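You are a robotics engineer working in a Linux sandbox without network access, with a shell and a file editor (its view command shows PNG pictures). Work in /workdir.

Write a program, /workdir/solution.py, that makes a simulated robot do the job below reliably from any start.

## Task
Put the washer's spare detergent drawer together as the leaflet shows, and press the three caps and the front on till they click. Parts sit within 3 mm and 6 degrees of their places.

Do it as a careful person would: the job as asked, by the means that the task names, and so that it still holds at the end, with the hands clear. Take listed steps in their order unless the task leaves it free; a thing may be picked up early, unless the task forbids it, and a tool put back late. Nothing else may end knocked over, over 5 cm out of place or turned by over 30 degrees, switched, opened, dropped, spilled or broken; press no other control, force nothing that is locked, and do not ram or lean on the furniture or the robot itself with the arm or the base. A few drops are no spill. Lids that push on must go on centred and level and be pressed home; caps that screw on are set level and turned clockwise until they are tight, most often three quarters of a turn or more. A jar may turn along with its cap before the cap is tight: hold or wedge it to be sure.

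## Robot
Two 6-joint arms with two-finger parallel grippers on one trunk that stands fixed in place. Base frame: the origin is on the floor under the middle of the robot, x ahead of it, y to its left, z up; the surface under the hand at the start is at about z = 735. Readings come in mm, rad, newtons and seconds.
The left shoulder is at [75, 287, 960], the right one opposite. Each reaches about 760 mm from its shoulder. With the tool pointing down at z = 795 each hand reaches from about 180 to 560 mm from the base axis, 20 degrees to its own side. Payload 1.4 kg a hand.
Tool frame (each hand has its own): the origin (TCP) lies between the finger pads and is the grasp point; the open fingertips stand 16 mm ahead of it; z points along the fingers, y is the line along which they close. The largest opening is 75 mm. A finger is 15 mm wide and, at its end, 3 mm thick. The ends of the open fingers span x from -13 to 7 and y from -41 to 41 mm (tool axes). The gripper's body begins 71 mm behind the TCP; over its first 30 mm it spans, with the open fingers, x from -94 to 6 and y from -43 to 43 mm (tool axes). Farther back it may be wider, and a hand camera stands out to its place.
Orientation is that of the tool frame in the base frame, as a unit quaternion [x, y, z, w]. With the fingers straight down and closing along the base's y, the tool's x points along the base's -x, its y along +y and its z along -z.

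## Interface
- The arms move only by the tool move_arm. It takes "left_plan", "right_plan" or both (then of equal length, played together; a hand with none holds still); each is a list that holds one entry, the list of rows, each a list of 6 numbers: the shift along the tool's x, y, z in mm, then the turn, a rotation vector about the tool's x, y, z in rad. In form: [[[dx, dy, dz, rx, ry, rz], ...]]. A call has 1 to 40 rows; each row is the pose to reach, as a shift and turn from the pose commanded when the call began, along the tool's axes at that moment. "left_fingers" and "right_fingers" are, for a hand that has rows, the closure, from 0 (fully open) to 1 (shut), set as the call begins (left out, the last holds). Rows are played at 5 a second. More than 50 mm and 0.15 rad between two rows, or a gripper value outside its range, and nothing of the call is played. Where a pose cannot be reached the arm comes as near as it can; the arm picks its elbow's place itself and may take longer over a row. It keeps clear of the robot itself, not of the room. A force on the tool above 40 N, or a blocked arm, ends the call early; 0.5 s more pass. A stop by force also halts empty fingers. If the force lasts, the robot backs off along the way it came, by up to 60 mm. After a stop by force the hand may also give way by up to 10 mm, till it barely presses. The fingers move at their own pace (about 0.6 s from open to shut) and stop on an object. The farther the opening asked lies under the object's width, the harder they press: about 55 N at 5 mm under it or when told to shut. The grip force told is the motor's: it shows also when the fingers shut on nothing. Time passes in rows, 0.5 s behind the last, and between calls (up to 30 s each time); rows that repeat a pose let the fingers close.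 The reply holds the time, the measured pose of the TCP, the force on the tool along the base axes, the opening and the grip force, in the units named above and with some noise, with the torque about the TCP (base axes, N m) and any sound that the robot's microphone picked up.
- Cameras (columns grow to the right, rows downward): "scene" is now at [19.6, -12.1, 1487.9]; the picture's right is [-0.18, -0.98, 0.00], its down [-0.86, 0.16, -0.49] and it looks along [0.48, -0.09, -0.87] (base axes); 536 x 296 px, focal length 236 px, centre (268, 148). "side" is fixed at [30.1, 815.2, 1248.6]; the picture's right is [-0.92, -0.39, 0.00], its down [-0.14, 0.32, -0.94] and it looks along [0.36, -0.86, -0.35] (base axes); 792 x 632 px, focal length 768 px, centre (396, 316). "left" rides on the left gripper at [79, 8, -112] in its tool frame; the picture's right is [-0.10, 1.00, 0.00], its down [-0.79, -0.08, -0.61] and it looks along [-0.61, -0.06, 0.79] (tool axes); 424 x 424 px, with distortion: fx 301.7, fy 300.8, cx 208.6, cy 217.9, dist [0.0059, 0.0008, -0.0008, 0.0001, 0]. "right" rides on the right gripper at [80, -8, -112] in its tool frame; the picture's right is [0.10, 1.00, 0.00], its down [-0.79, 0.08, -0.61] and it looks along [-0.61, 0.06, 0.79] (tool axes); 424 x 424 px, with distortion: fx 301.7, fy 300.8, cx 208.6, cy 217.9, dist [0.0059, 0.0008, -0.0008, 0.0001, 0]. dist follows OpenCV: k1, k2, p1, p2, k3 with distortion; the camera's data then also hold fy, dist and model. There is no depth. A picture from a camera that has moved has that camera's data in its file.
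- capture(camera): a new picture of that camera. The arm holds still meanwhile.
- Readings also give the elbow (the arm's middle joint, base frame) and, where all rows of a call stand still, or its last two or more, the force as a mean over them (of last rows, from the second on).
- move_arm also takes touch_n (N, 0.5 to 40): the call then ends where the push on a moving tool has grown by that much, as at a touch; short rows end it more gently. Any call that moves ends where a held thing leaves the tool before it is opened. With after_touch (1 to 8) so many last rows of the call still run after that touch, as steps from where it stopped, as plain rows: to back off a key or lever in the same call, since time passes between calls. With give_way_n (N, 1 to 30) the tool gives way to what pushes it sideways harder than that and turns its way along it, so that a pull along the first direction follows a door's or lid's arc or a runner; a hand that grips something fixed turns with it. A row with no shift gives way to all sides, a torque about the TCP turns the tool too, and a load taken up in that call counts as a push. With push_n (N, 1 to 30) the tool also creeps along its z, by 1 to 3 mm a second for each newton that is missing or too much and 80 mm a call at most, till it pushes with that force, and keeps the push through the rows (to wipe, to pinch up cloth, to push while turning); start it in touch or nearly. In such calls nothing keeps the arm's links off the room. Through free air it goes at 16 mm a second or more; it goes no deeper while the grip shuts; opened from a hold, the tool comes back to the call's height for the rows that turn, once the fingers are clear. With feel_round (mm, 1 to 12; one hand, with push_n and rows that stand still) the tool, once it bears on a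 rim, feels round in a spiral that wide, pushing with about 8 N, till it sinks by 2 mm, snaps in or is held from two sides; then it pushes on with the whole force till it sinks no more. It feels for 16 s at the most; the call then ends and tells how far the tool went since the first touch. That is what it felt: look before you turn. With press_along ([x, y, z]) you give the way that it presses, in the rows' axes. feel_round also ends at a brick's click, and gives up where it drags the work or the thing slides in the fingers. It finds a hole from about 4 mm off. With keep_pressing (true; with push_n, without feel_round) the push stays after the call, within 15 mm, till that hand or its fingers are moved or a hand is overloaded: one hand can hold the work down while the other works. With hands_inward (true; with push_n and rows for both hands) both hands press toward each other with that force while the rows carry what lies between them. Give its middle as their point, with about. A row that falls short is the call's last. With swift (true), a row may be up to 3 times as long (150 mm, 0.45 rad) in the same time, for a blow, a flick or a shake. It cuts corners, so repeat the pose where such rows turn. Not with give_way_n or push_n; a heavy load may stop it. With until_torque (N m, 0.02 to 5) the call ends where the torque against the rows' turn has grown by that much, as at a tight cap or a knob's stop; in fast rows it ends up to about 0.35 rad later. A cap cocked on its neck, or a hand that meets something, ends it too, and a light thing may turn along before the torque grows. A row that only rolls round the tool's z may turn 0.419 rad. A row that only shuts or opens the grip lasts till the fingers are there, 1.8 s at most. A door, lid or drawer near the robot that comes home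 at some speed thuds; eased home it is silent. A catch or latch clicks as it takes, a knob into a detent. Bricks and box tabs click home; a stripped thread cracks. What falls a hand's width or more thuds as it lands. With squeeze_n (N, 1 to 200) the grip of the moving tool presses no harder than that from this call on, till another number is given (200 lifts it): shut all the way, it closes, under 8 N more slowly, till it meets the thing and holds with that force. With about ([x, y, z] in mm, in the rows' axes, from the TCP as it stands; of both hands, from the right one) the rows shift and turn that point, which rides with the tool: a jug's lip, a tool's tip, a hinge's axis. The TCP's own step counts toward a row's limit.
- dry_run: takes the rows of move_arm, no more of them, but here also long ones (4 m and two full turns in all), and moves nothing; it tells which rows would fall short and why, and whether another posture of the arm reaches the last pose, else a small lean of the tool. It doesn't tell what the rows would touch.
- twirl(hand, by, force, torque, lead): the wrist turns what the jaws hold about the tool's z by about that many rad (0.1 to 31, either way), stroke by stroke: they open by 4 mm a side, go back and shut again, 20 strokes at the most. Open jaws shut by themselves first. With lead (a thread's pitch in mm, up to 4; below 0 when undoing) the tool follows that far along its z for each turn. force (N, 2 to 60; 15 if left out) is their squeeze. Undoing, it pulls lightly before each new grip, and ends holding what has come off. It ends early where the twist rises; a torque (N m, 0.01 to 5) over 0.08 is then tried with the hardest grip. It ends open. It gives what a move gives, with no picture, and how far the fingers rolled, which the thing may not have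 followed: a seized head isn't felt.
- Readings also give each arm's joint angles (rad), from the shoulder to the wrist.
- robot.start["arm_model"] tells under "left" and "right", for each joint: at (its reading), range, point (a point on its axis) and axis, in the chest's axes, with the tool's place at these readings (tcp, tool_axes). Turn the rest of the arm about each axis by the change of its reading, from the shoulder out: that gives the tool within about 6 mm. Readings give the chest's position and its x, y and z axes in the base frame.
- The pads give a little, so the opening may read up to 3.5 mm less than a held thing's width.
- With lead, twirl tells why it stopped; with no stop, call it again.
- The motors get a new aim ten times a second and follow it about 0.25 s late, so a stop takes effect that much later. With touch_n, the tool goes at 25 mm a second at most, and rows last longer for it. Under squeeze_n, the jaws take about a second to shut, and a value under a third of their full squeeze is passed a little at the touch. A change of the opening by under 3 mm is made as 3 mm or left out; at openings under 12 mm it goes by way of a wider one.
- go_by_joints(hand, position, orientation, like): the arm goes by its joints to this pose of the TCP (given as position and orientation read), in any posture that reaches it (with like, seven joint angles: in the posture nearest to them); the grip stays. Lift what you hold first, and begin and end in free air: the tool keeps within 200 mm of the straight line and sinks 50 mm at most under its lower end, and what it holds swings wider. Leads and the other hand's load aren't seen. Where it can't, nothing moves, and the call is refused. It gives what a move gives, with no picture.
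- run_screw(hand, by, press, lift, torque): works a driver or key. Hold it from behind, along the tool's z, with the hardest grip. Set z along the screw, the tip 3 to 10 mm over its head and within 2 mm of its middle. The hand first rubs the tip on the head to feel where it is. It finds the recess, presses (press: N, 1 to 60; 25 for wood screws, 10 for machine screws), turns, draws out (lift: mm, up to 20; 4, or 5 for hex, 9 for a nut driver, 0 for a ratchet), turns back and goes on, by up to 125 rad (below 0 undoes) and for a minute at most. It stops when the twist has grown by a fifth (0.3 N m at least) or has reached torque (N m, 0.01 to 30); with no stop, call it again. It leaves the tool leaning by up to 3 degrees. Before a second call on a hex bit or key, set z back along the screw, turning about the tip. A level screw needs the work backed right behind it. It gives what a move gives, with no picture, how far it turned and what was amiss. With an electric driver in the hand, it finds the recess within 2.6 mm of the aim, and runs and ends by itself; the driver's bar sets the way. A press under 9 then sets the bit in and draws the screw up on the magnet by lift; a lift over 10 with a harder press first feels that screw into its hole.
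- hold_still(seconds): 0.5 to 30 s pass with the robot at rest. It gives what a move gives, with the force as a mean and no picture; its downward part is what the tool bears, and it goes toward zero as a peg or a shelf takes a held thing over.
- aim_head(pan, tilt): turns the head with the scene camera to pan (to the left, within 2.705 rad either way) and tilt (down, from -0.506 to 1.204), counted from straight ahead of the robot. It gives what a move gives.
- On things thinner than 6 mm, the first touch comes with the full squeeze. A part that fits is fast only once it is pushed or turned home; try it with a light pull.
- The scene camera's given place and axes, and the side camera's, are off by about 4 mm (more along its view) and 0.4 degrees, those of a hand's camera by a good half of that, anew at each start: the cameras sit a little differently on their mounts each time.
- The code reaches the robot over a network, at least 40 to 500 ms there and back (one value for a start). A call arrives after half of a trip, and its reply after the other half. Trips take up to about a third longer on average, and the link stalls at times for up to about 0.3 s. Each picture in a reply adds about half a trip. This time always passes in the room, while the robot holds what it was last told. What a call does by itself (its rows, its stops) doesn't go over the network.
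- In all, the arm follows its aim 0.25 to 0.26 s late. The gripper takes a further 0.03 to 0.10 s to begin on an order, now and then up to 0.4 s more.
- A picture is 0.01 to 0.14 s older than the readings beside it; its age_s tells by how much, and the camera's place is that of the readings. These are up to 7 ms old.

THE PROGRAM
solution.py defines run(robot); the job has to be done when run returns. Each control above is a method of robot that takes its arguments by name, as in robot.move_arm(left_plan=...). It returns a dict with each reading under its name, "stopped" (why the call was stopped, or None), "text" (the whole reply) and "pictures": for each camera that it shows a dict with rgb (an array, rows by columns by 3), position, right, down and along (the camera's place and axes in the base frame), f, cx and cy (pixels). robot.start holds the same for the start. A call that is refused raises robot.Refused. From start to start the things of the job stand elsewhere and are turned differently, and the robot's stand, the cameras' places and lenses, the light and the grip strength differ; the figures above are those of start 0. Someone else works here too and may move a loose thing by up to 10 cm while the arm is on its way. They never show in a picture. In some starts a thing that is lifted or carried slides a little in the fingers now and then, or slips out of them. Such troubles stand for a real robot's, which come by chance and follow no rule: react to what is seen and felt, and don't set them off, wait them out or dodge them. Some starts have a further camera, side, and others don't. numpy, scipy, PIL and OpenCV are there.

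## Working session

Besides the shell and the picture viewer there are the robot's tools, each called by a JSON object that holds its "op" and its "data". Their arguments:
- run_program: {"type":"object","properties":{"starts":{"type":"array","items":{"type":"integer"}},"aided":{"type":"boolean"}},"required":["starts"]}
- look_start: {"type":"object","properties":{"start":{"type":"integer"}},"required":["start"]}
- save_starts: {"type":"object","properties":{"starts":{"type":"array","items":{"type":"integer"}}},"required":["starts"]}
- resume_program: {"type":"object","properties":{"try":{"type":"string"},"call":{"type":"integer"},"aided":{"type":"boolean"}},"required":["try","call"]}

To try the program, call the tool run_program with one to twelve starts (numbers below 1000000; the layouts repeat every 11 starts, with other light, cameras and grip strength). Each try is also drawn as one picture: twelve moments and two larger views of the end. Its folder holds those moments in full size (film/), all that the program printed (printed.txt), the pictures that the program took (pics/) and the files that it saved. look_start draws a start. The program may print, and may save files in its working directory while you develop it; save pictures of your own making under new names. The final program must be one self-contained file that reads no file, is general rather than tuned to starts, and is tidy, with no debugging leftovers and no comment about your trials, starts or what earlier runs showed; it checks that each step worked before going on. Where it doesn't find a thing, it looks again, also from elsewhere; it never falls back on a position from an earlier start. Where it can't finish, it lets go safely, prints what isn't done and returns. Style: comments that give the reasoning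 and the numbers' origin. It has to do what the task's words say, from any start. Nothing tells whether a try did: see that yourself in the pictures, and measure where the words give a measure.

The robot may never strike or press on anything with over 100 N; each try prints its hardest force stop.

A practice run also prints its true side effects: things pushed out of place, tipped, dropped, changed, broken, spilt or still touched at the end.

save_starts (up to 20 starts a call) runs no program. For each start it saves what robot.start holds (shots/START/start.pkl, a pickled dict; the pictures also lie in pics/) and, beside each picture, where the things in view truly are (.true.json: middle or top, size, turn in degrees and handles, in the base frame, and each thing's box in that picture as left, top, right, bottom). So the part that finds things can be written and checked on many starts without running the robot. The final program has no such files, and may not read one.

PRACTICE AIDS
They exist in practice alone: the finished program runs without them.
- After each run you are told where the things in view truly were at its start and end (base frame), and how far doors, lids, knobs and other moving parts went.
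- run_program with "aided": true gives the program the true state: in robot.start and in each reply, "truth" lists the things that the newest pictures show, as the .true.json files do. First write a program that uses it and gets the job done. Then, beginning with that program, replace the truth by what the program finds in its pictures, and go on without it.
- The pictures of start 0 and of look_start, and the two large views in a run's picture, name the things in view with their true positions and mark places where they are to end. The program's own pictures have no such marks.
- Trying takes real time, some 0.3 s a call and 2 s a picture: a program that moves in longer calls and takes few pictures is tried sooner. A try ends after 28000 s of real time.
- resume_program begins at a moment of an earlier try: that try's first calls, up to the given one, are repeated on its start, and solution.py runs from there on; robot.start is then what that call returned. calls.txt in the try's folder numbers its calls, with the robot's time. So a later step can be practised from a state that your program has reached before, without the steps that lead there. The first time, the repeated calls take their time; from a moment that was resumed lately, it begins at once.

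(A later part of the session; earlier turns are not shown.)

```bash
cd /workdir && cat src/70_plan*
```

```text
# ---------------------------------------------------------------- planning

HOVER = 45.         # how far a hand stands off before it grips, and lifts after
HOP = 12.           # the cost of one more pick and place, against that of awkward grips
ROOMY = 150.        # a gap beyond which more room is of no use
Hop = namedtuple('Hop', 'cost arm grip number symmetry end last')


@lru_cache
def hand_balls(width):
    """The hand as balls (x, y, z, radius); farther from the tips they have more margin."""
    balls = [(x, y, -86, 23) for x, y in zip(*grid((-79, -44, -9), (-45, -15, 15, 45)))]
    balls += [(-44, 0, -120, 40), (-44, 0, -166, 48), (40, 0, -105, 23), (80, 0, -111, 32)]     # wrist, camera
    for z in (14.5, 9, 2, -6, -15, -25, -36, -48, -60):
        least, thick = (np.interp(-z, -FINGER[:, 0], FINGER[:, k]) for k in (1, 2))
        for x in np.linspace(least + thick / 2, 5.5 - thick / 2, 2 + int((5.5 - least) / (8 + thick))):
            balls += [(x, side * (width + thick) / 2, z, thick / 2 + (30 - z) / 18) for side in (-1, 1)]
    return np.array(balls)


def load_balls(thing, pose=frame()):
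    """A thing's bounding box as a lattice of small balls."""
    spans = [np.linspace(-half, half, 2 + int(half / 10)) for half in thing.shape.half]
    return np.insert(carry(pose, thing.shape.middle + np.transpose(grid(*spans))), 3, 0, axis=1)


def lookup(chart, points):
    """A map over PLAN at these points."""
    cells = np.clip((points[..., :2] - PLAN[0]) / CELL + 0.5, 0, np.subtract(PLAN_SIZE, 1)).astype(int)
    return chart[cells[..., 0], cells[..., 1]]


def box_distance(points, half):
    beyond = np.abs(points) - half
    return norm(np.maximum(beyond, 0), axis=-1) + np.minimum(beyond.max(-1), 0)


def trunk_distance(points):
    """The plate that carries the arms ends at x = 135, z = 895; the robot keeps 3 cm off it."""
    return norm(np.maximum(points[..., ::2] - (135, 895), 0), axis=-1) - 30


def gaps(scene, poses, balls, ignore=(), hollow=False):
    """The least distance from these balls, at each pose, to anything. Ignoring the board
    ignores the table as well. Things count as solid boxes unless `hollow` is set."""
    things = [(inverse(t.pose), t.shape) for t in scene.things if t.known and t not in ignore]
    span = norm(balls[:, :3], axis=1).max() + ROOMY
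    found = [np.zeros(0)]
    for first in range(0, len(poses), 500):
        some = poses[first:first + 500]
        points = carry(some, balls[:, :3])
        z = points[..., 2]
        # Laundry and other strange things are taken to be 11 cm high.
        gap = np.hypot(lookup(scene.room, points), np.maximum(z - TABLE_TOP - 110, 0))
        gap = np.minimum(gap, trunk_distance(points))
        if scene.board not in ignore:
            gap = np.minimum(gap, z - TABLE_TOP)
        for into, shape in things:
            near = norm(carry(into, some[:, :3, 3]) - shape.middle, axis=1) < span + norm(shape.half)
            local = carry(into, points[near])
            distance = box_distance(local - shape.middle, shape.half)
            if hollow:
                close = distance - balls[:, 3] < 6
                distance[close] = np.min([box_distance(local[close] - middle, half) for middle, half in shape.boxes], 0)
            gap[near] = np.minimum(gap[near], distance)
        found.append(np.minimum((gap - balls[:, 3]).min(1), ROOMY))
    return np.concatenate(found)


def route(scene, arm, goal, width):
    """Joint angles on the way to `goal`, drawn up and in no farther than is needed."""
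    balls = hand_balls(round(width))
    if arm.held:
        balls = np.vstack([balls, load_balls(arm.held, arm.held.local)])
    ways = []
    for lift in (0, 0.15, 0.3, 0.5, 0.75, 1):
        raised = [q + lift * (HIGH - q) * (0, 1, 1, 1, 1, 0) for q in (arm.q, goal)]
        way = densify([arm.q, *raised, goal])
        poses = arm.true_pose(way)
        gap = gaps(scene, poses, balls, [arm.held])
        # Under way the arm strays by up to 2 cm; near the ends it is slow and strays less.
        allowed = [gap[end] - 4 + 0.25 * norm(poses[:, :3, 3] - poses[end, :3, 3], axis=1) for end in (0, -1)]
        ways.append(((gap - np.minimum(np.minimum(*allowed), 30)).min(), way))
        if ways[-1][0] >= 0:
            break
    return max(ways, key=lambda entry: entry[0])[1]


def reach_costs(arm, tools):
    """What these tool poses cost an arm: leaning is imprecise, and so is a joint near its end."""
    q = arm.solve(np.array([tools, tools @ shift(z=-HOVER), shift(z=HOVER) @ tools]))
    slack = arm.slack(q).min(0) / DEG
    lean = np.arccos(np.clip(-tools[..., 2, 2], -1, 1)) / DEG
    # Farther than 20 cm over to the other side, the forearm nears the other arm's base.
    own_side = tools[..., 1, 3] * np.sign(arm.base[1]) > -200
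    # The robot guards its trunk by the poses as they are read.
    bulk = hand_balls(0)[:16]
    clear = (trunk_distance(carry(arm.forward(q), bulk[:, :3])) > bulk[:, 3]).all((0, -1))
    return np.where((slack > 3) & own_side & clear, (lean / 25) ** 2 + np.maximum(15 - slack, 0) / 4, np.inf)


def openings(scene, grip, tools, ignore):
    """The gaps round the hand when it is about to grip, and how wide it opens for that: in a tight
    spot only 4 mm a side, which counts as 3 mm less room."""
    widths = np.array([grip.opening, min(grip.width + 8, FULL_WIDTH)])
    found = np.array([gaps(scene, tools, hand_balls(width), ignore, True) for width in widths])
    found[1] = np.minimum(found[1], 5) - 3
    return found.max(0), widths[found.argmax(0)]


def grip_costs(scene, part, grips, poses, ignore, purpose):
    """The cost of each grip by (pose, arm, grip), and the number of the symmetry that gives it.
    The purpose is to 'pick' a part, to 'place' it or to 'seat' it."""
    costs = np.full((len(poses), 2, len(grips), len(part.symmetries)), np.inf)
    for number, grip in enumerate(grips):
        tools = poses[:, None] @ part.symmetries @ grip.tool
        lean = np.arccos(np.clip(-tools[..., 2, 2], -1, 1)) / DEG
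        # Leaning over a divider's slot, the hand would meet the shell's walls.
        upright = lean < (35 if purpose == 'seat' and part in scene.dividers else 56)
        if not upright.any():
            continue
        tools, lean = tools[upright], lean[upright]
        cost = np.array([reach_costs(arm, tools) for arm in scene.arms])
        reached = np.isfinite(cost).any(0)
        if purpose == 'pick':
            gap = openings(scene, grip, tools[reached], ignore)[0]
        else:
            width = round(grip.width + 8) if purpose == 'seat' else grip.opening
            gap = gaps(scene, tools[reached], hand_balls(width), ignore)
        # The balls are stouter than the hand, so a small overlap is at worst a light touch.
        cost[:, reached] += np.where(gap > -4, np.maximum(6 - gap, 0) + 6 * np.maximum(-gap, 0), np.inf)
        # A part goes into its seat best with its plain grip and the fingers straight down.
        cost += 20 * grip.cost + lean / 2 if purpose == 'seat' else grip.cost
        for side in 0, 1:
            costs[:, side, number][upright] = cost[side]
    return costs.min(-1), costs.argmin(-1)


def pick_costs(scene, part, ignore=()):
    """The cost by (arm, grip) of picking a part where it is, and the symmetries for that."""
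    costs, turns = grip_costs(scene, part, part.grips, part.pose[None], (part, *ignore), 'pick')
    return costs[0] + 6 * part.failures, turns[0]


def seat_costs(scene, part, seats):
    return grip_costs(scene, part, part.grips, seats, scene.parts, 'seat')[0]


def spare_places(scene, part, rests):
    """Resting poses at the roomiest spots within easy reach: to the left, middle and right."""
    x, y = grid(np.arange(260, 501, 20.), np.arange(-460, 461, 20.))
    spots = frame(place=np.c_[x, y, scene.level(x, y) + 15])
    size = norm(np.sort(part.shape.half)[1:])
    room = gaps(scene, spots, np.zeros((1, 4)), (part, scene.board))
    if part is not scene.shell:
        room = np.minimum(room, box_distance(carry(inverse(scene.site), spots[:, :3, 3]), (150, 75, 99)))
    level = (np.abs(scene.inside_board(x, y)) > size + 5) & (lookup(scene.top, spots[:, :3, 3]) > size + 15)
    # Both arms can lean and turn the hand most freely about 33 cm from their bases.
    merit = np.where(level & (room > size + 15), room - 0.3 * np.abs(np.hypot(x - 60, np.abs(y) - 300) - 330), -np.inf)
    places = []
    for zone in (y > 100, np.abs(y) <= 100, y < -100):
        for _ in range(4):
            best = np.where(zone, merit, -np.inf).argmax()
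            if zone[best] and np.isfinite(merit[best]):
                zone = zone & (np.hypot(x - x[best], y - y[best]) > 70)
                places += [part.resting(rest, x[best], y[best], scene.level(x[best], y[best]), yaw * DEG)
                           for rest in rests for yaw in range(0, 360, 15 if part is scene.front else 30)
                           if abs(rest[2, 2]) < 0.9 or yaw < 360 / len(part.symmetries)]
    return np.reshape(places, (-1, 4, 4))


def plan(scene, part, goals, prices=0., host=None, width=None):
    """The first hop of the cheapest chain of picks and places that takes a part to one of
    `goals`. These are its seat if `host` is given; with `width`, the last grip has to have that."""
    if not len(goals):
        return Hop(np.inf, *[None] * 5, False)
    grips, numbers = part.grips, np.arange(len(part.grips))
    if part.parent in scene.arms:
        # The grip that it has, as the pictures show it, is one more grip and the only one to begin with.
        arm = part.parent
        grips, numbers = [*grips, grips[arm.grip]._replace(tool=inverse(part.local))], [*numbers, arm.grip]
        start, symmetry = np.full((2, len(grips)), np.inf), np.zeros((2, len(grips)), int)
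        start[arm.number, -1] = 0
    else:
        start, symmetry = pick_costs(scene, part)
        for side, arm in enumerate(scene.arms):
            # A hand that is already there is left there, unless another grip is clearly better.
            tools = part.pose @ part.symmetries[symmetry[side]] @ [grip.tool for grip in grips]
            start[side] += 1.5 * np.minimum(norm(arm.solve(tools) - arm.q, axis=1) / (45 * DEG), 1)
    ignore, purpose = ((part, scene.shell, host), 'seat') if host else ((part,), 'place')
    costs, turns = grip_costs(scene, part, grips, goals, ignore, purpose)
    costs[..., [width not in (None, grip.width) for grip in grips]] = np.inf
    ends, values = goals, np.zeros(len(goals)) + prices
    if (start + (costs + values[:, None, None]).min(0)).min() > HOP and np.isfinite(start).any():
        places = spare_places(scene, part, part.rests[:part.steady])
        more = grip_costs(scene, part, grips, places, (part,), 'place')
        ends, costs, turns = (np.concatenate(pair) for pair in zip((goals, costs, turns), (places, *more)))
        values = np.r_[values, np.full(len(places), np.inf)]
        for _ in range(5):
            onward = (costs + values[:, None, None]).min(0)[:, :len(part.grips)] + 6 * part.failures
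            values[len(goals):] = HOP + (more[0][..., :len(part.grips)] + onward).min((1, 2))
    total = start + costs + values[:, None, None]
    end, side, grip = np.unravel_index(total.argmin(), total.shape)
    return Hop(total.min(), scene.arms[side], grips[grip], numbers[grip], part.symmetries[symmetry[side, grip]],
               ends[end] @ part.symmetries[turns[end, side, grip]], end < len(goals) and total.min() < np.inf)


def shell_sites(scene):
    """Level places for the drawer that lie lengthwise between the arms, with what each costs,
    and for each the loose parts that are in the way."""
    x, y, yaw = grid(np.arange(240, 421, 10.), np.arange(-60, 61, 20.), np.r_[-120:-59:5, 60:121:5] * DEG)
    poses = frame(rz(yaw), np.c_[x, y, scene.level(x, y)])
    outline = np.vstack([load_balls(scene.shell), load_balls(scene.front, scene.front.seat)])
    points = carry(poses, outline[outline[:, 2] < 3, :3])
    inside = scene.inside_board(points[..., 0], points[..., 1])
    # The front reaches down to 2 mm over the table, so it has to keep off the board's edge as well.
    level = ((inside.min(1) > 0) | (inside.max(1) < -10)) & (lookup(scene.top, points).min(1) > 5)
    prices = np.abs(x - 300) / 20 + np.abs(y) / 20 + np.abs(np.cos(yaw)) * 4
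    prices = (prices + np.maximum(18 - np.abs(inside).min(1), 0))[level]
    poses = poses[level]
    fixed = gaps(scene, poses, outline, (scene.board, *scene.parts))
    loose = [part for part in scene.parts[1:] if part.known and part.parent is None]
    near = [gaps(scene, poses, outline, [t for t in scene.things if t is not part]) for part in loose]
    near = np.reshape(near, (len(loose), len(poses))).T
    crowding = near < np.minimum(fixed, 25)[:, None]
    prices += np.maximum(30 - fixed, 0) + 2 * HOP * crowding.sum(1)
    order = np.array([i for i in np.argsort(prices) if fixed[i] > 8][:120], int)
    poses, prices, crowding = poses[order], prices[order], crowding[order]
    for part in (*scene.dividers, *scene.inserts, scene.front):
        if not part.done:
            # A divider can't stand on the table, so its first grip has to serve for its slot too.
            start = np.minimum(pick_costs(scene, part, [scene.shell])[0], 200 if part.parent in scene.stands else HOP)
            prices += np.minimum((start + seat_costs(scene, part, poses @ part.seat)).min((1, 2)), 200)
    order = np.argsort(prices)
    return poses[order], prices[order], [list(itertools.compress(loose, row)) for row in crowding[order]]


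def ledges(scene, divider):
    """Poses in which a divider slants by 25 degrees with its foot against the board's edge, where
    there is room to raise it, and what each costs."""
    half, feet = scene.board.shape.half, []
    for quarter in range(4):
        across, along = half[quarter % 2], half[1 - quarter % 2]
        feet += [scene.board.pose @ frame(rz(quarter * 90 * DEG)) @ shift(-across - 1.4, y)
                 for y in np.arange(40 - along, along - 39, 20)]
    feet = np.array(feet)
    room = gaps(scene, feet, np.array([(0, 0, 40, 30), (-45, 0, 40, 30)]), (divider, scene.board))
    # It ends with the fingers straight down over the edge, the camera to either side.
    ends = [feet @ frame(DOWN @ rz(roll), 55 * Z) for roll in (0, np.pi)]
    prices = np.min([reach_costs(arm, tools) for arm in scene.arms for tools in ends], 0) + np.maximum(40 - room, 0) / 4
    fit = (room > 10) & np.isfinite(prices) & (lookup(scene.top, (feet @ shift(x=-60))[:, :3, 3]) > 0)
    return feet[fit] @ frame(ry(-65 * DEG), 1.2 * Z), prices[fit]


def vantages(scene, point, distance, width=FULL_WIDTH, leans=(0, 15, 30, 45), ignore=()):
    """Ways to point a hand at a place from this far off, as (cost, arm, joint angles)."""
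    found = []
    roll, lean = grid(np.arange(0, 360, 30) * DEG, np.array(leans) * DEG)
    for arm in scene.arms:
        bearing = np.arctan2(*(point - arm.base)[1::-1])
        tools = frame(rz(bearing) @ ry(-lean) @ DOWN @ rz(roll), point) @ shift(z=-distance)
        q = arm.solve(tools)
        fit = (arm.slack(q) > 5 * DEG) & (gaps(scene, tools, hand_balls(width), ignore) > 10)
        costs = (lean / (25 * DEG)) ** 2 + np.maximum(15 - arm.slack(q) / DEG, 0) / 4
        costs += max(-point[1] * np.sign(arm.base[1]), 0) / 100
        found += [(cost, arm, angles) for cost, angles in zip(costs[fit], q[fit])]
    return sorted(found, key=lambda entry: entry[0])
```

```bash
cd /workdir && sed -n 1,270p src/80_job*
```

```text
# ----------------------------------------------------------------- the job

SQUEEZE = 35        # N; keeps a part straight when its edge meets a rim, and spares thin plastic
SWIVEL = 3          # N; lets a part turn between the fingertips
STRONGEST = 38      # N; push fits need up to 25, the joints' friction takes the rest
SEARCH_SPOTS = np.transpose(grid((280, 430, 580), range(-450, 451, 180)))      # a look covers 13 cm round each
SLIGHT = spreads((0.2, 0.05, 0.4), (0.1, 1, 0.1))       # how a held part creeps between two looks
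DRAGGED = spreads((3, 3, 0), (0, 0, 1))                 # how the shell gives way to a part that is put in


class Job:
    def __init__(self, robot):
        self.scene = Scene(robot)
        self.arms = self.scene.arms

    # Moving about

    def park(self, arm):
        if np.abs(arm.q - arm.parking).max() > 5 * DEG:
            arm.move(route(self.scene, arm, arm.parking, arm.width))

    def travel(self, arm, goal, width=None):
        """Only one arm at a time is over the table, so the two can't meet."""
        for other in self.arms:
            if other is not arm:
                self.park(other)
        arm.move(route(self.scene, arm, goal, max(width or 0, arm.width)), width)

    def approach(self, arm, tool, within=1.5):
        """A straight move, repeated once for what friction left of it."""
        arm.line(tool)
        if norm(arm.pose[:3, 3] - tool[:3, 3]) > within:
            arm.line(tool)
        LOG('   approach', (to_step(inverse(tool) @ arm.pose) / spreads(1, 1)).round(1))  # DEV

    def lower(self, arm, tool):
        """Goes straight down to `tool`, or till something bears the hand. No step asks for more
        than 7 mm, which press with about 4 N."""
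        while (height := arm.pose[2, 3] - tool[2, 3]) > 2:
            arm.line(shift(z=max(height - 7, 0)) @ tool, speed=4)
            LOG('   lower', round(height, 1), (arm.pose[:3, 3] - tool[:3, 3]).round(1))  # DEV
            if arm.pose[2, 3] - tool[2, 3] > height - 2:
                break

    # Looking

    def look(self, arm, *things, seek=False):
        """Takes a picture and finds these things in it; `sharp` then tells which were found.
        With `seek` the last one is searched for if it isn't where it was."""
        scene, view = self.scene, self.scene.photograph(arm)
        SNAP(scene, arm, things, seek)  # DEV
        for thing in dict.fromkeys(things):
            if thing is arm.held:
                thing.loosen(SLIGHT)
            # The head camera can't tell how a small thing lies, so that is searched for anew.
            sure = thing.known and (thing.sharp or thing.parent or thing is scene.shell)
            thing.sharp = bool(sure and scene.follow(view, thing))
        thing = things[-1]
        if seek and not thing.sharp:
            thing.sharp = scene.search(view, thing)
        if thing is scene.front and thing.sharp and thing.parent is None:
            scene.check_front(view)
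        SEEN(scene, view)  # DEV
        return thing.sharp

    def inspect(self, part, arms=None, distance=110, tries=3):
        """Looks at a part from above. If it doesn't show, looks again from another side: at best
        from square to the earlier ones, since a thin part may have been edge-on."""
        scene, sides = self.scene, np.zeros((0, 2))
        near = [scene.shell] * bool(scene.shell.known and norm(part.centre - scene.shell.centre) < 200)

        def cost(way):
            price, arm, q = way
            alike = sides @ arm.forward(q)[:2, 0]
            return price + norm(q - arm.q) / 2 + (6 * alike ** 2 + 6 * np.maximum(alike, 0)).sum()

        for _ in range(tries):
            ways = [way for way in vantages(scene, part.centre, distance + part.shape.half[2])
                    if way[1] in (arms or self.arms) and not way[1].held]
            if not ways:
                break
            _, arm, q = min(ways, key=cost)
            sides = np.vstack([sides, arm.forward(q)[:2, 0]])
            self.travel(arm, q, FULL_WIDTH)
            if self.look(arm, *near, part, seek=True):
                return True
        return False

    def review(self):
        """Checks with the head camera that nothing has been moved, and finds what has."""
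        scene = self.scene
        for arm in self.arms:
            self.park(arm)
        view = scene.overview()
        for part in scene.parts:
            if part.parent is None and not (part.known and scene.follow(view, part, 0.2) is not False):
                part.sharp = False
                scene.adopt(view, part, scene.hunt(view, part, part.ways, 0.25)[1])
        scene.map_obstacles(view)
        SEEN(scene, view)  # DEV

    def find(self, part):
        """Finds a part afresh: at its last place, else where the head camera shows it, else all
        over the table, from that last place outward."""
        last = part.centre[:2]
        if part.parent not in self.scene.stands:
            part.attach(None)
        part.sharp = False
        if self.inspect(part):
            return
        part.lose(last)
        self.review()
        if part.known and self.inspect(part):
            return
        for spot in sorted(SEARCH_SPOTS, key=lambda spot: norm(spot - last)):
            part.lose(spot)
            if self.inspect(part, tries=1):
                return
        part.lose(last)
        raise Trouble(f'the {part.name} is not to be seen')

    def begin(self):
        scene = self.scene
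        for arm in self.arms:
            for q in HIGH + (arm.q[0], 0, 0, 0, 0, 0), arm.parking:
                arm.move([q], FULL_WIDTH)
                if scene.calibrate(arm):
                    break
            self.park(arm)
        if not any(scene.survey(scene.overview(pan)) for pan in (0, 0.25, -0.25)):
            raise Trouble('the board with the parts is not to be seen')
        # The shell is large and full of edges, so a look at it tells much of each arm's errors.
        for arm in self.arms:
            self.inspect(scene.shell, [arm], 150, 2)

    # Picking and placing

    def reach_for(self, part, aim):
        """Brings the open fingers to 26 mm before the grip that `aim()` plans. The plan stands
        unless a look shows the part elsewhere."""
        if not part.sharp:
            hop = aim()
            if not (part.known and np.isfinite(hop.cost) and self.inspect(part, [hop.arm], tries=1)):
                self.find(part)
        for _ in range(5):
            hop, planned = aim(), part.pose
            if not np.isfinite(hop.cost):
                raise Blocked(part)
            arm, tool = hop.arm, hop.symmetry @ hop.grip.tool
            width = openings(self.scene, hop.grip, (part.pose @ tool)[None], [part])[1][0]
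            LOG('  hop', part.name, arm.side, round(hop.cost, 1), hop.grip.width, width, 'lean', round(np.arccos(-(part.pose @ tool)[2, 2]) / DEG), 'last', hop.last, hop.end[:3, 3].round())  # DEV
            self.travel(arm, arm.solve(part.pose @ tool @ shift(z=-HOVER)), width)
            if self.look(arm, part) and close(part.pose, planned, 20, 15):
                planned = part.pose
                arm.move([arm.solve(part.pose @ tool @ shift(z=-26))], speed=15)
                if self.look(arm, part) and close(part.pose, planned, 8, 8):
                    return hop
            if not part.sharp:
                part.failures[arm.number, hop.number] += 0.5
                self.find(part)
        raise Trouble(f'the {part.name} doesn\'t keep still')

    def pick(self, part, aim):
        """Takes a part with the grip that `aim()` plans for it, and lifts it."""
        hop = self.reach_for(part, aim)
        arm, grip, width = hop.arm, hop.grip, hop.arm.width
        part.attach(part.parent, hop.symmetry)
        part.failures[arm.number, hop.number] += 1      # till the grip has proved good
        self.approach(arm, part.pose @ grip.tool)
        if grip.sink:
            self.lower(arm, shift(z=-grip.sink) @ part.pose @ grip.tool)
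        arm.squeeze(SQUEEZE)
        LOG('   gripped', arm.width, grip.width, (to_step(inverse(part.pose @ grip.tool) @ arm.pose) / spreads(1, 1)).round(1))  # DEV
        # The pads give by up to 3.5 mm.
        if not max(1.2, grip.width - 4) < arm.width < grip.width + 2:
            part.sharp = False
            self.withdraw(arm, width)
            raise Trouble(f'the {part.name} isn\'t rightly between the fingers')
        # The fingers centre the part and square it up; it keeps its place between them.
        part.source = part.pose
        part.attach(arm)
        offset = to_step(part.local @ grip.tool) * (1, 0, 1, 0, 1, 0)
        part.put(arm, to_pose(offset) @ inverse(grip.tool), spreads((1.2, 0.3, 1.2), (0.5, 2, 0.5)))
        if grip.sink:
            part.loosen(spreads((1, 0, 2), (3, 6, 1)))
        arm.held, arm.grip = part, hop.number
        arm.line(shift(z=HOVER) @ arm.pose)
        part.failures[arm.number, hop.number] -= self.look(arm, part)
        return hop

    def withdraw(self, arm, width):
        arm.open(min(width, FULL_WIDTH))
        arm.line(arm.pose @ shift(z=-HOVER))

    def release(self, arm, width):
        part, arm.held = arm.held, None
        part.attach(None)
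        self.withdraw(arm, width)

    def set_down(self, arm, pose):
        scene, part = self.scene, arm.held
        self.travel(arm, arm.solve(shift(z=HOVER) @ pose @ inverse(part.local)))
        self.look(arm, part)
        arm.line(shift(z=8) @ pose @ inverse(part.local))
        self.look(arm, part)
        self.lower(arm, shift(z=-18) @ pose @ inverse(part.local))
        LOG('   set down', (to_step(inverse(pose) @ part.pose) / spreads(1, 1)).round(1))  # DEV
        self.release(arm, arm.width + 20)
        if scene.rests(part, pose):
            part.put(None, scene.settled(part, part.pose), spreads((3, 3, 0.4), (0.3, 0.3, 3)))
            part.sharp = True
            self.look(arm, part)
        else:
            self.find(part)

    def convey(self, part, aim):
        """Hop by hop till the last one, which is returned with the part in the hand."""
        for _ in range(8):
            hop = aim() if part.parent in self.arms else self.pick(part, aim)
            if not np.isfinite(hop.cost):
                raise Blocked(part)
            if hop.last:
                return hop
            self.set_down(hop.arm, hop.end)
        raise Trouble(f'the {part.name} won\'t come nearer')

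    def set_aside(self, part):
        """Takes a part to the open table. If no grip can lay it down level, it is let go aslant to
        find its own rest; if there is no room, it is put back."""
        def aim():
            up = part.pose[2, :3]
            steady = max(np.vstack([rest[2] @ part.symmetries[:, :3, :3] for rest in part.rests[:part.steady]]), key=up.dot)
            for share in 1, 0.5, 0:
                hop = plan(self.scene, part, spare_places(self.scene, part, [upward(unit(up + share * (steady - up)))]))
                if np.isfinite(hop.cost):
                    return hop
            return plan(self.scene, part, part.source[None]) if part.parent in self.arms else hop

        hop = self.convey(part, aim)
        self.set_down(hop.arm, hop.end)

    def make_way(self, part):
        """Does something about a part that can't be taken to its seat. If it can be gripped, it is
        fetched out; else the nearest thing that keeps the fingers from it is moved. The shell is
        moved if that is the thing, or if the seat is out of reach."""
        scene = self.scene

        def free_of(other):
            ignore = other, *(p for p in scene.parts if p.done and other is scene.shell)
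            return np.isfinite(pick_costs(scene, part, ignore)[0]).any()

        if part.parent in self.arms:
            return self.set_aside(part)
        if part.host and np.isinf(seat_costs(scene, part, part.host.pose @ part.seat[None])).all():
            return self.bring_shell(part)
        loose = [p for p in scene.parts if p.parent is None and p.known]
        other = next(filter(free_of, [part, *sorted(loose, key=lambda p: norm(p.centre - part.centre))]), None)
        if other is None:
            self.find(part)
        elif other is scene.shell or other.parent:
            self.bring_shell(part)
        else:
            self.set_aside(other)

    def bring_shell(self, away_from=None):
        scene, held = self.scene, self.scene.shell.parent
        sites, prices, crowds = shell_sites(scene)
        good = [i for i, crowd in enumerate(crowds) if away_from not in crowd and not (held and crowd)]
```

```bash
cd /workdir && sed -n 270,530p src/80_job*; cat dev/header.py; cat dev/e3.py dev/e2.py
```

```text
        good = [i for i, crowd in enumerate(crowds) if away_from not in crowd and not (held and crowd)]
        if not good:
            raise Trouble('there is no room for the drawer')
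        scene.site = sites[good[0]]
        for part in crowds[good[0]]:
            self.set_aside(part)
        good = [i for i in good if set(crowds[i]) <= set(crowds[good[0]])]
        hop = self.convey(scene.shell, lambda: plan(scene, scene.shell, sites[good], prices[good] - prices[good[0]]))
        self.set_down(hop.arm, hop.end)
        scene.site = scene.shell.pose
        scene.shell.done |= scene.shell.sharp

    def stand_up(self, divider):
        """A divider that lies flat can be taken only by its edges, square to the fingers. Held
        lightly by its tab, with its foot against the board's edge, it swivels between the
        fingertips as the hand swings it upright."""
        scene = self.scene
        hop = self.convey(divider, lambda: plan(scene, divider, *ledges(scene, divider), width=TAB))
        arm, slanted = hop.arm, hop.end
        inward = -unit(slanted[:3, 2] * (1, 1, 0))
        self.travel(arm, arm.solve(frame(place=HOVER * Z - 10 * inward) @ slanted @ inverse(divider.local)))
        self.look(arm, divider)
        self.lower(arm, frame(place=-3 * Z - 10 * inward) @ slanted @ inverse(divider.local))
        arm.squeeze(SWIVEL)
        tips = inverse(divider.local) @ shift(z=FINGER[0, 0])
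        # At the end the fingers point along the tab and have half of its length between them.
        along = frame(align(tips[:3, 2], -Z) @ tips[:3, :3], 42 * Z)
        upright = frame(align(slanted[:3, 2], Z) @ slanted[:3, :3], slanted[:3, 3])
        # The arm is soft: 8 mm of command beyond the edge press with about 2 N.
        share = np.linspace(0, 1, 7)
        beyond = frame(place=np.outer(8 - 5 * share, inward) - 3 * Z)
        arm.line(*beyond @ between(slanted, upright, share) @ between(tips, along, share) @ shift(z=-FINGER[0, 0]), speed=4)
        arm.squeeze(SQUEEZE)
        divider.put(arm, inverse(along @ shift(z=-FINGER[0, 0])), spreads((3, 0.3, 4), (1, 15, 1)))
        arm.line(shift(z=HOVER) @ arm.pose)
        self.look(arm, divider)
        LOG('   stood up', divider.sharp, (to_step(divider.local @ along @ shift(z=-FINGER[0, 0])) / spreads(1, 1)).round(1))  # DEV

    # Fitting

    def seat_plan(self, part):
        return plan(self.scene, part, (part.host.pose @ part.seat)[None], host=part.host)

    def seat_tool(self, part, hook, aside, z, tip):
        """The tool's pose that holds a part z above its entry, with these shares of the hook's
        offset and tip."""
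        tipped = frame(turn(tip * hook.tip), hook.corner + aside * hook.clear + (part.entry + z) * Z)
        return part.host.pose @ part.seat @ tipped @ frame(place=-hook.corner) @ inverse(part.local)

    def watch(self, arm):
        """Looks at the held part and at its seat, if need be again from 8 cm higher."""
        part = arm.held
        for _ in range(2):
            if self.look(arm, self.scene.shell, part.host, part) and part.host.sharp:
                return
            arm.line(shift(z=80) @ arm.pose)
        raise Trouble(f'the {part.name} or its seat is not to be seen')

    def thread(self, arm, hook):
        """Tries to get the held part past the rim of its seat; tells whether it went in."""
        part = arm.held
        tool = partial(self.seat_tool, part, hook)
        self.travel(arm, arm.solve(tool(1, hook.lead + 25, 1)))
        self.watch(arm)
        for _ in range(3):
            corner = carry(part.local, hook.corner[None])[0]
            arm.settle(tool(1, hook.lead + 6, 1), corner, 1)
            self.watch(arm)
            miss = carry(arm.pose, corner[None])[0] - carry(tool(1, hook.lead + 6, 1), corner[None])[0]
            LOG('   miss', miss.round(2), hook.corner.round())  # DEV
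            if norm(miss[:2]) < 1.5:
                break
        arm.descend(miss[2] + 9 + hook.lead / 2)
        LOG('   dipped', (to_step(inverse(tool(0, 0, 1) @ part.local @ frame(place=hook.corner)) @ part.pose @ frame(place=hook.corner)) / spreads(1, 1)).round(1))  # DEV
        # Leaning on the rim with 5 mm of command gives about 1 N, too little to move the shell.
        snug = -5 / norm(hook.clear)
        arm.line(tool(snug, hook.lead / 2 - 5, 1), tool(snug, -7, 0.3), tool(snug / 2, -8, 0), speed=3)
        LOG('   hooked', (part.offset() - part.entry * np.eye(6)[2]).round(1))  # DEV
        for wiggle in False, True:
            if wiggle:
                share = np.linspace(0, 1, 19)[1:]
                spiral = (rz(share * 6 * np.pi) @ X) * (2 + 6 * share[:, None])
                arm.line(*frame(place=spiral) @ tool(0, part.offset()[2] - part.entry - 4, 0), speed=3)
                LOG('   wiggled', (part.offset() - part.entry * np.eye(6)[2]).round(1))  # DEV
            self.lower(arm, tool(0, part.stop - 7 - part.entry, 0))
            LOG('   went', part.offset().round(1))  # DEV
            if part.offset()[2] < (part.entry + part.stop) / 2:
                # A thin part can also go down beside its seat, or else it has dragged the shell along.
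                if norm(part.offset()[:2]) > 3.8:
                    self.scene.shell.loosen(DRAGGED)
                    self.look(arm, self.scene.shell, part.host, part)
                if norm(part.offset()[:2]) < 3.8:
                    return True
                break
        part.loosen(2 * SLIGHT)
        arm.line(shift(z=part.entry - part.offset()[2] + hook.lead + 20) @ arm.pose)
        return False

    def fit_in(self, hop):
        """Puts the held part into its seat, as far as it goes by itself."""
        arm, part = hop.arm, hop.arm.held
        seat, end = part.host.pose @ part.seat, hop.end @ hop.grip.tool @ part.local
        part.attach(arm, min(part.symmetries, key=lambda turned: norm(end @ turned - seat)))

        def cost(hook):
            """A corner on the camera's side is seen best."""
            return reach_costs(arm, self.seat_tool(part, hook, 0, 0, 1)) - unit(hook.corner) @ part.local[0, :3]

        best = sorted(part.hooks, key=cost)[:3]
        part.failures[arm.number, arm.grip] += 1        # tells against this grip if there is another try
        if not any(self.thread(arm, hook) for hook in (best * 6)[:6]):
            raise Trouble(f'the {part.name} won\'t go in')
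        height = part.offset()[2]
        self.release(arm, arm.width + 12)
        self.check_seat(arm, part, height)

    def check_seat(self, arm, part, height):
        """Looks how a part sits that was let go or pressed at this height; that may shift the shell."""
        snapped = part.snaps and any(arm.snapped for arm in self.arms)
        self.scene.shell.loosen(DRAGGED)
        part.sit(*((0, 0.3) if snapped else (max(height, 0), 2)))
        if not self.look(arm, self.scene.shell, part.host, part) and not snapped:
            self.find(part)
        part.snaps &= not snapped
        LOG('   rests', part.offset().round(2), part.snaps)  # DEV

    def press_home(self, part):
        """Presses on a part's crown with the shut fingertips."""
        def crown():
            return carry(part.pose, part.crown[None])[0]

        def cost(way):
            """The command runs ahead of the bent arm, and it too has to keep clear of the trunk.
            The tips are 12 mm wide along the tool's x; that goes across a divider's thin edge."""
            price, arm, q = way
            balls, bent = hand_balls(0), arm.forward(q + arm.bend(q, STRONGEST, Z * FINGER[0, 0]))
            price += max((balls[:, 3] - trunk_distance(carry(bent, balls[:, :3]))).max(), 0)
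            return price + norm(q - arm.q) + 10 * (part in self.scene.dividers) * abs(bent[:3, 0] @ part.pose[:3, 1])

        ways = vantages(self.scene, crown(), FINGER[0, 0] + 25, 0, (0,))
        if not ways:
            raise Blocked(part)
        _, arm, q = min(ways, key=cost)
        self.travel(arm, q, 0)
        for _ in range(2):
            if not self.look(arm, self.scene.shell, part.host, part):
                return self.find(part)
            touch = frame(arm.true_pose(q)[:3, :3], crown() + Z * FINGER[0, 0])
            arm.settle(shift(z=4) @ touch, Z * FINGER[0, 0], 1.2)
        arm.descend(arm.pose[2, 3] - touch[2, 3] + 3)
        way = part.offset()[2]
        # A hard landing may halt the arm; the look tells what came of it.
        bear(arm.press, touch, np.inf if part.snaps else way - 1.5, STRONGEST)
        height = way + min(arm.pose[2, 3] - touch[2, 3], 0)
        arm.line(shift(z=HOVER) @ arm.pose)
        self.check_seat(arm, part, height)

    def install(self, part):
        LOG('PART', part.name)  # DEV
        scene = self.scene
        if not part.known or (part.seated and not part.sharp):
            self.find(part)
        # If the shell has been pushed up to the board, that would keep the front from going down.
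        under = carry(scene.shell.pose @ part.in_shell, part.shape.corners)
        if (scene.level(*under.T[:2]) > under[:, 2] + 3).any():
            return self.bring_shell()
        if part.parent in self.arms or not part.seated:
            if part in scene.dividers and part.parent not in scene.stands and not self.seat_plan(part).last:
                self.stand_up(part)
            self.fit_in(self.convey(part, lambda: self.seat_plan(part)))
        # The task allows 3 mm, and a look is good to about 1. A snap can pass unheard between two
        # calls, so after three full presses a look that shows no gap will do.
        for allowed in 1.2, 2, 2.5:
            if part.seated and (part.snaps or part.offset()[2] > allowed):
                self.press_home(part)
        if not part.seated or part.offset()[2] > (1 if part.snaps else 2.5):
            self.find(part)
            raise Trouble(f'the {part.name} isn\'t home')
        part.done = True
        part.sit(0, 0.3)
        self.scene.take_stock()
        for arm in self.arms:
            arm.snapped = False

    # Putting things right

    def recover(self, wanted=()):
        """Finds what has fallen or been moved, and sets down what is still held, unless it is wanted."""
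        for arm in self.arms:
            if arm.holding:
                arm.line(shift(z=HOVER) @ arm.pose)
                self.look(arm, arm.held)
            elif part := arm.held:
                self.release(arm, arm.width + 12)
                part.lose(part.centre[:2])
                self.find(part)
        self.review()
        for arm in self.arms:
            if arm.held and not (arm.held in wanted and arm.held.sharp):
                self.set_aside(arm.held)

    def advance(self, step, tries):
        """One more try at a step of the leaflet, with the part that has had the fewest."""
        part = min(step, key=tries.get)
        try:
            # What hasn't gone in after two tries with one grip is set down and taken anew.
            self.recover([p for p in step if tries[p] % 3 < 2])
            if part.host is None:
                return self.bring_shell()
            part = min(step, key=lambda p: (p.parent not in self.arms, tries[p], not p.seated, self.seat_plan(p).cost))
            self.install(part)
        except Blocked as blocked:
            LOG('BLOCKED', blocked)  # DEV
            self.make_way(blocked.part)
        finally:
            tries[part] += 1

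    def assemble(self):
        scene = self.scene
        self.begin()
        tries = dict.fromkeys(scene.parts, 0)
        for step in [scene.shell], scene.dividers, scene.inserts, scene.caps, [scene.front]:
            while left := [part for part in step if not part.done and tries[part] < 12]:
                bear(self.advance, left, tries)
            if not all(part.done for part in step):
                return

    def work(self):
        bear(self.assemble)
        for _ in range(3):
            if any(arm.held for arm in self.arms):
                bear(self.recover)
        for arm in self.arms:
            bear(self.park, arm)
        missing = [part.name for part in self.scene.parts if not part.done]
        print('Not done: ' + ', '.join(missing) if missing else 'The drawer is put together.')


def bear(action, *arguments):
    """Does something, and only reports it if it goes wrong. That also covers a refused call or a
    fit that breaks down: whatever happens, the hands have to end empty and clear."""
    try:
        action(*arguments)
    except Exception as trouble:
        print(trouble)
        LOG('TROUBLE', trouble if isinstance(trouble, Trouble) else 'CRASH ' + traceback.format_exc())  # DEV
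        if not isinstance(trouble, Trouble): print('CRASH', traceback.format_exc()[-300:])  # DEV


def run(robot):
    Job(robot).work()

# ---- development hooks (not in the final program)
import pickle, time, os, traceback
np.set_printoptions(suppress=True, linewidth=220, precision=2)
class DEV: n = 0; clock = 0.; calls = 0; truth = None; file = None; save = True; scene = None; t0 = time.time()
def LOG(*a):
    if DEV.file is None: DEV.file = open('log.txt' if DEV.save else '/dev/stdout', 'a')
    print('%3d %4.0f' % (DEV.calls, DEV.clock), *a, file=DEV.file, flush=True)
def REPLY(arm):
    r = arm.reply
    odd = [l for l in r['text'].split('\n') if l and not l.startswith(('clock', 'left_', 'right_', 'chest', 'head ', 'truth', 'stops so', 'left joints', 'right joints')) and 'stops so' not in l]
    if odd: LOG('      TEXT', ' | '.join(odd)[:200])
def FOLLOWED(sc, view, thing, score, guess, pose):
    if pose is None: LOG('      follow', thing.name, 'none'); return
    m = thing.shape.middle[None]
    LOG('      follow', thing.name, '%.2f' % score, 'jump %.1f %.1f' % (norm(carry(guess, m) - carry(pose, m)), norm(to_step(inverse(guess) @ pose)[3:]) / DEG))
def paint(sc, view, k=2):
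    im = cv2.resize(view.image.clip(0, 255).astype(np.uint8)[..., ::-1], None, fx=k, fy=k, interpolation=cv2.INTER_CUBIC)
    for t in sc.things:
        if not t.known: continue
        P, l, px, n, _ = view.edges(t.shape, inverse(view.camera.pose) @ t.pose, sc.company(view, t, t.pose))
        for p in px: cv2.circle(im, tuple(np.round(((p + 0.5) * k - 0.5) * 16).astype(int)), 9, (0, 0, 255) if t.colour != WOOD else (255, 0, 255), -1, cv2.LINE_AA, 4)
    return im
def SEEN(sc, view):
    DEV.scene, DEV.view = sc, view
    if DEV.save: cv2.imwrite('v%03d.jpg' % DEV.calls, paint(sc, view)[:620], [1, 80])
def SNAP(sc, arm, things, seek=False):
    if not DEV.save: return
    M = sc.belief.members; nodes = M + [sc.head.parent]
    ix = lambda n: None if n is None else [m is n for m in M].index(True)
    st = []
    for m in M:
        d = {k: v for k, v in vars(m).items() if k in ('local', 'known', 'sharp', 'done', 'snaps', 'error', 'heading', 'trim', 'grip', 'failures')}
        if isinstance(m, Arm): d['reply'] = {k: v for k, v in m.reply.items() if k not in ('pictures', 'truth', 'text')}; d['held'] = ix(m.held)
        else: d['parent'] = ix(m.parent)
        st.append(d)
    with open('snap.pkl', 'ab') as f: pickle.dump((DEV.calls, arm.side, [ix(t) for t in things], st, sc.belief.covariance, sc.top.astype(np.float16), sc.room.astype(np.float16), sc.site, seek), f)
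class Recorder:
    def __init__(s, robot):
        s.robot, s.Refused, s.start = robot, robot.Refused, robot.start
        s.f = open('rec.pkl', 'wb'); s.dump('start', {}, robot.start)
    def dump(s, name, args, r):
        r = dict(r)
        if r.get('pictures'): r['pictures'] = {k: {**p, 'rgb': cv2.imencode('.png', p['rgb'])[1]} for k, p in r['pictures'].items() if k != 'side'}
        pickle.dump((name, args, r), s.f); s.f.flush()
    def __getattr__(s, name):
        def call(**args):
            try: r = getattr(s.robot, name)(**args)
            except s.Refused as e:
                s.dump(name, args, dict(refused=str(e))); LOG('REFUSED', name, e); raise
            DEV.calls += 1; DEV.clock = r.get('clock', DEV.clock); s.dump(name, args, r)
            return r
        return call


# experiment: lays each divider flat, then installs it
def assemble(self):
    scene = self.scene
    self.begin()
    tries = dict.fromkeys(scene.parts, 0)
    while not scene.shell.done and tries[scene.shell] < 4: bear(self.advance, [scene.shell], tries)
    for d in scene.dividers:
        LOG('LAY', d.name)
        bear(self.set_aside, d)
        while not d.done and tries[d] < 3: bear(self.advance, [d], tries)
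Job.assemble = assemble


# experiment: lets parts go at random moments
import random
P_DROP = 0.6
class Dropper(Recorder):
    job = None; at = {}; seen = set()
    def __getattr__(s, name):
        call = Recorder.__getattr__(s, name)
        if name != 'move_arm': return call
        def move(**args):
            side = 'left' if 'left_plan' in args else 'right'
            arm = s.job.arms[side == 'right']; part = arm.held
            if part is None: return call(**args)
            if part.name not in s.seen:
                s.seen.add(part.name)
                if random.random() < (0.3 if part.name == 'shell' else P_DROP): s.at[part.name] = DEV.clock + random.uniform(0.8, 15)
            rows = args[side + '_plan'][0]; when = s.at.get(part.name, 1e9)
            if DEV.clock + len(rows) / 5 + 0.5 < when: return call(**args)
            del s.at[part.name]
            k = int(np.clip((when - DEV.clock) * 5, 1, len(rows)))
            call(**{side + '_plan': [rows[:k]]})
            call(**{side + '_plan': [[[0] * 6] * 4], side + '_fingers': max(0, 1 - (arm.width + 8) / 75)})
            r = dict(call(**{side + '_plan': [[[0] * 6] * 6], side + '_fingers': 1}))
            LOG('DROPPED', part.name, r[side + '_position'], 'width', r[side + '_width'])
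            r['stopped'] = 'forced drop'
            return r
        return move
def assemble(self):
    scene = self.scene
    self.begin()
    tries = dict.fromkeys(scene.parts, 0)
    for step in [scene.shell], scene.dividers, scene.inserts, scene.caps, [scene.front]:
        while left := [part for part in step if not part.done and tries[part] < 4 and (part.host is None or part.host.done)]:
            bear(self.advance, left, tries)
Job.assemble = assemble
def run(robot):
    try:
        r = Dropper(robot); r.job = Job(r); r.job.work()
    except Exception: LOG(traceback.format_exc()); print("CRASH", traceback.format_exc().splitlines()[-1])
    LOG('END cpu %.0f real %.0f' % (time.process_time(), time.time() - DEV.t0))
```

```bash
cd /workdir && cat dev/t28.py; echo ------; cat dev/lib3.py; echo ------; cat dev/lib2.py; echo -----; cat dev/build.py dev/ed.py; ls dev; ls shots/1000 shots/1000/pics
```

```text
from lib3 import *
def lg(c): l=np.log(c+20); return np.array([l[0]-l[1],l[2]-l[1],l[1]])
def est(view,cam):
    cells=PLAN[(PLAN[:,0]>200)&(PLAN[:,0]<650)&(np.abs(PLAN[:,1])<450)]
    px=view.project(carry(inverse(cam),np.insert(cells,2,735.,1)))
    c=view.read(blur(view.image,2).transpose(2,0,1),px[view.shows(px)]).T
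    r=c[:,0]/c[:,1]; c=c[r<np.percentile(r,30)]
    return np.median(c,0),len(c)
for tag in ['15:11','15:14','15:18','16:22','16:29']:
    rp=Replay(tag); out={'left':[],'right':[]}
    for i in list(rp.snaps)[::2]:
        arm,_=rp.at(i); sc=rp.scene; v=sc.photograph(arm)
        pts=np.insert(PLAN,2,735.,1); ok=((sc.top>20)&(sc.room>30)).ravel()&(sc.inside_board(*PLAN.T)<-20)&(norm(PLAN-sc.shell.centre[:2],axis=1)>170)&(PLAN[:,0]>220)
        loc=carry(inverse(arm.camera.pose),pts[ok]); px=v.project(loc); m=v.shows(px)&(loc[:,2]>50)
        if m.sum()>200: out[arm.side].append(lg(np.median(v.read(v.image.transpose(2,0,1),px[m]).T,0)))
    for k,(i,(n,a,r)) in enumerate((i,x) for i,x in enumerate(rp.R[:9]) if x[0]=='capture'):
        p=rp.decode(i)['pictures'][a['camera']]; v=View(p)
        if a['camera']!='scene': v.free[200:]=0
        c,n=est(v,camera_pose(p)); o=np.array(out.get(a['camera'],[[0,0,0]]))
        print(tag,a['camera'],lg(c),n,'|',len(o),np.median(o,0),o.std(0).round(3))
print('training')
E={'left':[],'right':[],'scene':[]}
for d in sorted(glob.glob('/workdir/runs/01[156]_*')):
    R=records('%d:%s'%(int(d.split('/')[-1][:3]),d.split('start')[1]))[:9]
    for n,a,r in R:
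        if n=='capture':
            p=dict(r['pictures'][a['camera']]); p['rgb']=cv2.imdecode(p['rgb'],1); v=View(p)
            if a['camera']!='scene': v.free[200:]=0
            c,n=est(v,camera_pose(p)); E[a['camera']].append([*lg(c),n,*c])
np.set_printoptions(precision=3)
for k,e in E.items(): e=np.array(e); print(k,len(e),e.mean(0),e.std(0)[:3],e.min(0)[:4],e.max(0)[:3])
------
# replay of looks from snap.pkl
import glob,sys,pickle,time,copy
sys.path.insert(0,'/workdir/dev')
SNAP=LOG=REPLY=FOLLOWED=SEEN=lambda *a,**k:None
for f in sorted(glob.glob('/workdir/src/*.py')): exec(compile(open(f).read(),f,'exec'),globals())
from rec import records,rundir
from mont import mont
np.set_printoptions(suppress=True,linewidth=200,precision=2)
class Replay:
    class Refused(Exception): pass
    def __init__(s,tag):
        s.tag=tag; s.R=records(tag); s.start=s.decode(0); s.snaps={}
        f=open(rundir(tag)+'/snap.pkl','rb')
        while True:
            try: x=pickle.load(f)
            except EOFError: break
            s.snaps[x[0]]=x
        s.job=Job(s); s.scene=s.job.scene
        s.R=[r for r in s.R if 'refused' not in r[2]]
    def decode(s,i):
        r=dict(s.R[i][2]); r['pictures']={k:{**p,'rgb':cv2.imdecode(p['rgb'],1)} for k,p in r.get('pictures',{}).items()}; return r
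    def capture(s,camera): return s.decode(s.i)
    def aim_head(s,**k): pass
    def at(s,i):
        calls,side,things,st,cov,top,room,site,s.seek=s.snaps[i]; sc=s.scene; M=sc.belief.members
        for m,d in zip(M,st):
            for k,v in copy.deepcopy(d).items():
                if k in('parent','held'): v=None if v is None else M[v]
                if k=='failures' and np.shape(v)!=np.shape(m.failures): continue
                setattr(m,k,v)
        sc.belief.covariance=cov.copy(); sc.top=top.astype(np.float32); sc.room=room.astype(np.float32); sc.site=site if np.ndim(site)==2 else sc.shell.pose; s.i=i
        k=[p.done for p in sc.parts]
        if k!=getattr(s,'k',None): sc.take_stock(); s.k=k
        s.truth=s.R[i][2].get('truth',[])
        return sc.arms[side=='right'],[M[t] for t in things]
def truth_of(t,tr):
    w={'first':'divider','second':'divider'}.get(t.name.split()[0]); c=[x for x in tr if (w in x['name'] if w else all(k in x['name'] for k in t.name.split()))]
    return min(c,key=lambda x:norm(x['centre']-t.centre)) if c else None
def paint(sc,view,k=2):
    im=cv2.resize(view.image.clip(0,255).astype(np.uint8)[...,::-1],None,fx=k,fy=k,interpolation=cv2.INTER_CUBIC)
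    for t in sc.things:
        if not t.known: continue
        P,l,px,n,_=view.edges(t.shape,inverse(view.camera.pose)@t.pose,sc.company(view,t,t.pose))
        for p in px: cv2.circle(im,tuple(np.round(((p+0.5)*k-0.5)*16).astype(int)),9,(0,0,255) if t.colour!=WOOD else (255,0,255),-1,cv2.LINE_AA,4)
    return im
------
import glob,sys,pickle,time
SNAP=LOG=REPLY=FOLLOWED=SEEN=lambda *a,**k:None
for f in sorted(glob.glob('/workdir/src/*.py')): exec(compile(open(f).read(),f,'exec'),globals())
from data import *
np.set_printoptions(suppress=True,linewidth=200,precision=2)
class Fake:
    def __init__(s,start):
        st,s.tr,s.LOG,cams=data(start); s.start=dict(st); s.start['pictures']={}
        for k,c in cams.items():
            T=frame(Rotation.from_quat(st[k+'_orientation']).as_matrix(),st[k+'_position'])@c
            s.start['pictures'][k]=dict(right=T[:3,0],down=T[:3,1],along=T[:3,2],position=T[:3,3])
        s.i=0
    def aim_head(s,**k): pass
    def capture(s,camera): return dict(pictures={camera:s.LOG[s.i]['pic']})
def truth_of(t,tr):
    w={'first':'divider','second':'divider'}.get(t.name.split()[0]); c=[x for x in tr if (w in x['name'] if w else all(k in x['name'] for k in t.name.split()))]
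    return min(c,key=lambda x:norm(x['centre']-t.centre)) if c else None
def paint(sc,view,k=2):
    im=cv2.resize(view.image.clip(0,255).astype(np.uint8)[...,::-1],None,fx=k,fy=k,interpolation=cv2.INTER_CUBIC)
    for t in sc.things:
        if not t.known: continue
        P,l,px,n,_=view.edges(t.shape,inverse(view.camera.pose)@t.pose,sc.company(view,t,t.pose))
        for p in px: cv2.circle(im,tuple(np.round(((p+0.5)*k-0.5)*16).astype(int)),9,(0,0,255) if t.colour!=WOOD else (255,0,255),-1,cv2.LINE_AA,4)
    return im
-----
import glob,sys,re
final='final' in sys.argv
parts=[open(f).read() for f in sorted(glob.glob('/workdir/src/*.py'))]
if final:
    s=''.join(l for l in ''.join(parts).splitlines(True) if not l.rstrip().endswith('# DEV'))
else:
    s=parts[0]+open('/workdir/dev/header.py').read()+''.join(parts[1:])
    s+='''

real_run = run
def run(robot):
    try: real_run(Recorder(robot))
    except Exception: LOG(traceback.format_exc()); print("CRASH", traceback.format_exc().splitlines()[-1])
    LOG('END cpu %.0f real %.0f' % (time.process_time(), time.time() - DEV.t0))
'''
    for a in sys.argv[1:]: s+=open(a).read()
compile(s,'solution.py','exec'); open('/workdir/solution.py','w').write(s); print(len(s.splitlines()),'lines')
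def sub(f,a,b,n=1):
    f='/workdir/src/'+f if '/' not in f else f
    import glob; f=glob.glob(f+'*')[0]
    s=open(f).read(); assert s.count(a)>=1,(f,a); assert n==0 or s.count(a)==1,('twice',f,a); open(f,'w').write(s.replace(a,b))
def cut(f,a,b,new):
    import glob; f=glob.glob('/workdir/src/'+f+'*')[0]; s=open(f).read(); i=s.index(a); j=s.index(b,i); open(f,'w').write(s[:i]+new+s[j:])
build.py
cal4.pkl
camposes.pkl
camposes.py
cases.pkl
colG.pkl
colfit.py
colstat.pkl
colstat.py
crop.py
data.py
drops.pkl
dry2.pkl
e1.py
e2.py
e3.py
ed.py
events.py
f2.pkl
fe0.pkl
fe1.pkl
fit0.py
fit_0.pkl
fit_1.pkl
fit_10.pkl
fit_12.pkl
fit_15.pkl
fit_2.pkl
fit_3.pkl
fit_5.pkl
fit_6.pkl
fit_7.pkl
fit_8.pkl
fit_9.pkl
front.pkl
header.py
ins.pkl
kin0.py
kin1.py
lag.py
lib.py
lib2.py
lib3.py
m_cap.py
m_div.py
m_finger.py
m_front.py
m_front2.py
m_front3.py
m_front4.py
m_ins.py
m_leaf.py
m_shell.py
m_shell2.py
mkcases.py
mkdrop.py
mont.py
mv.py
names.py
o0.txt
o1.txt
parts0.py
rec.py
shellC.pkl
shellfit.pkl
smoke.py
t.py
t10.py
t11.py
t12.py
t13.py
t14.py
t15.py
t16.py
t17.py
t18.py
t19.py
t2.py
t20.py
t21.py
t22.py
t23.py
t24.py
t25.py
t26.py
t27.py
t28.py
t3.py
t4.py
t5.py
t6.py
t7.py
t8.py
t9.py
t_col.py
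t_drop.py
t_hand.py
t_head.py
t_map.py
t_plan.py
x1.py
x2.py
x3.py
x4.py
x5.py
x6.py
x7.py
x8.py
zoomfit.py
shots/1000:
pics
start.pkl

shots/1000/pics:
000_left.json
000_left.png
000_left.true.json
000_right.json
000_right.png
000_right.true.json
000_scene.json
000_scene.png
000_scene.true.json
000_side.json
000_side.png
000_side.true.json
```

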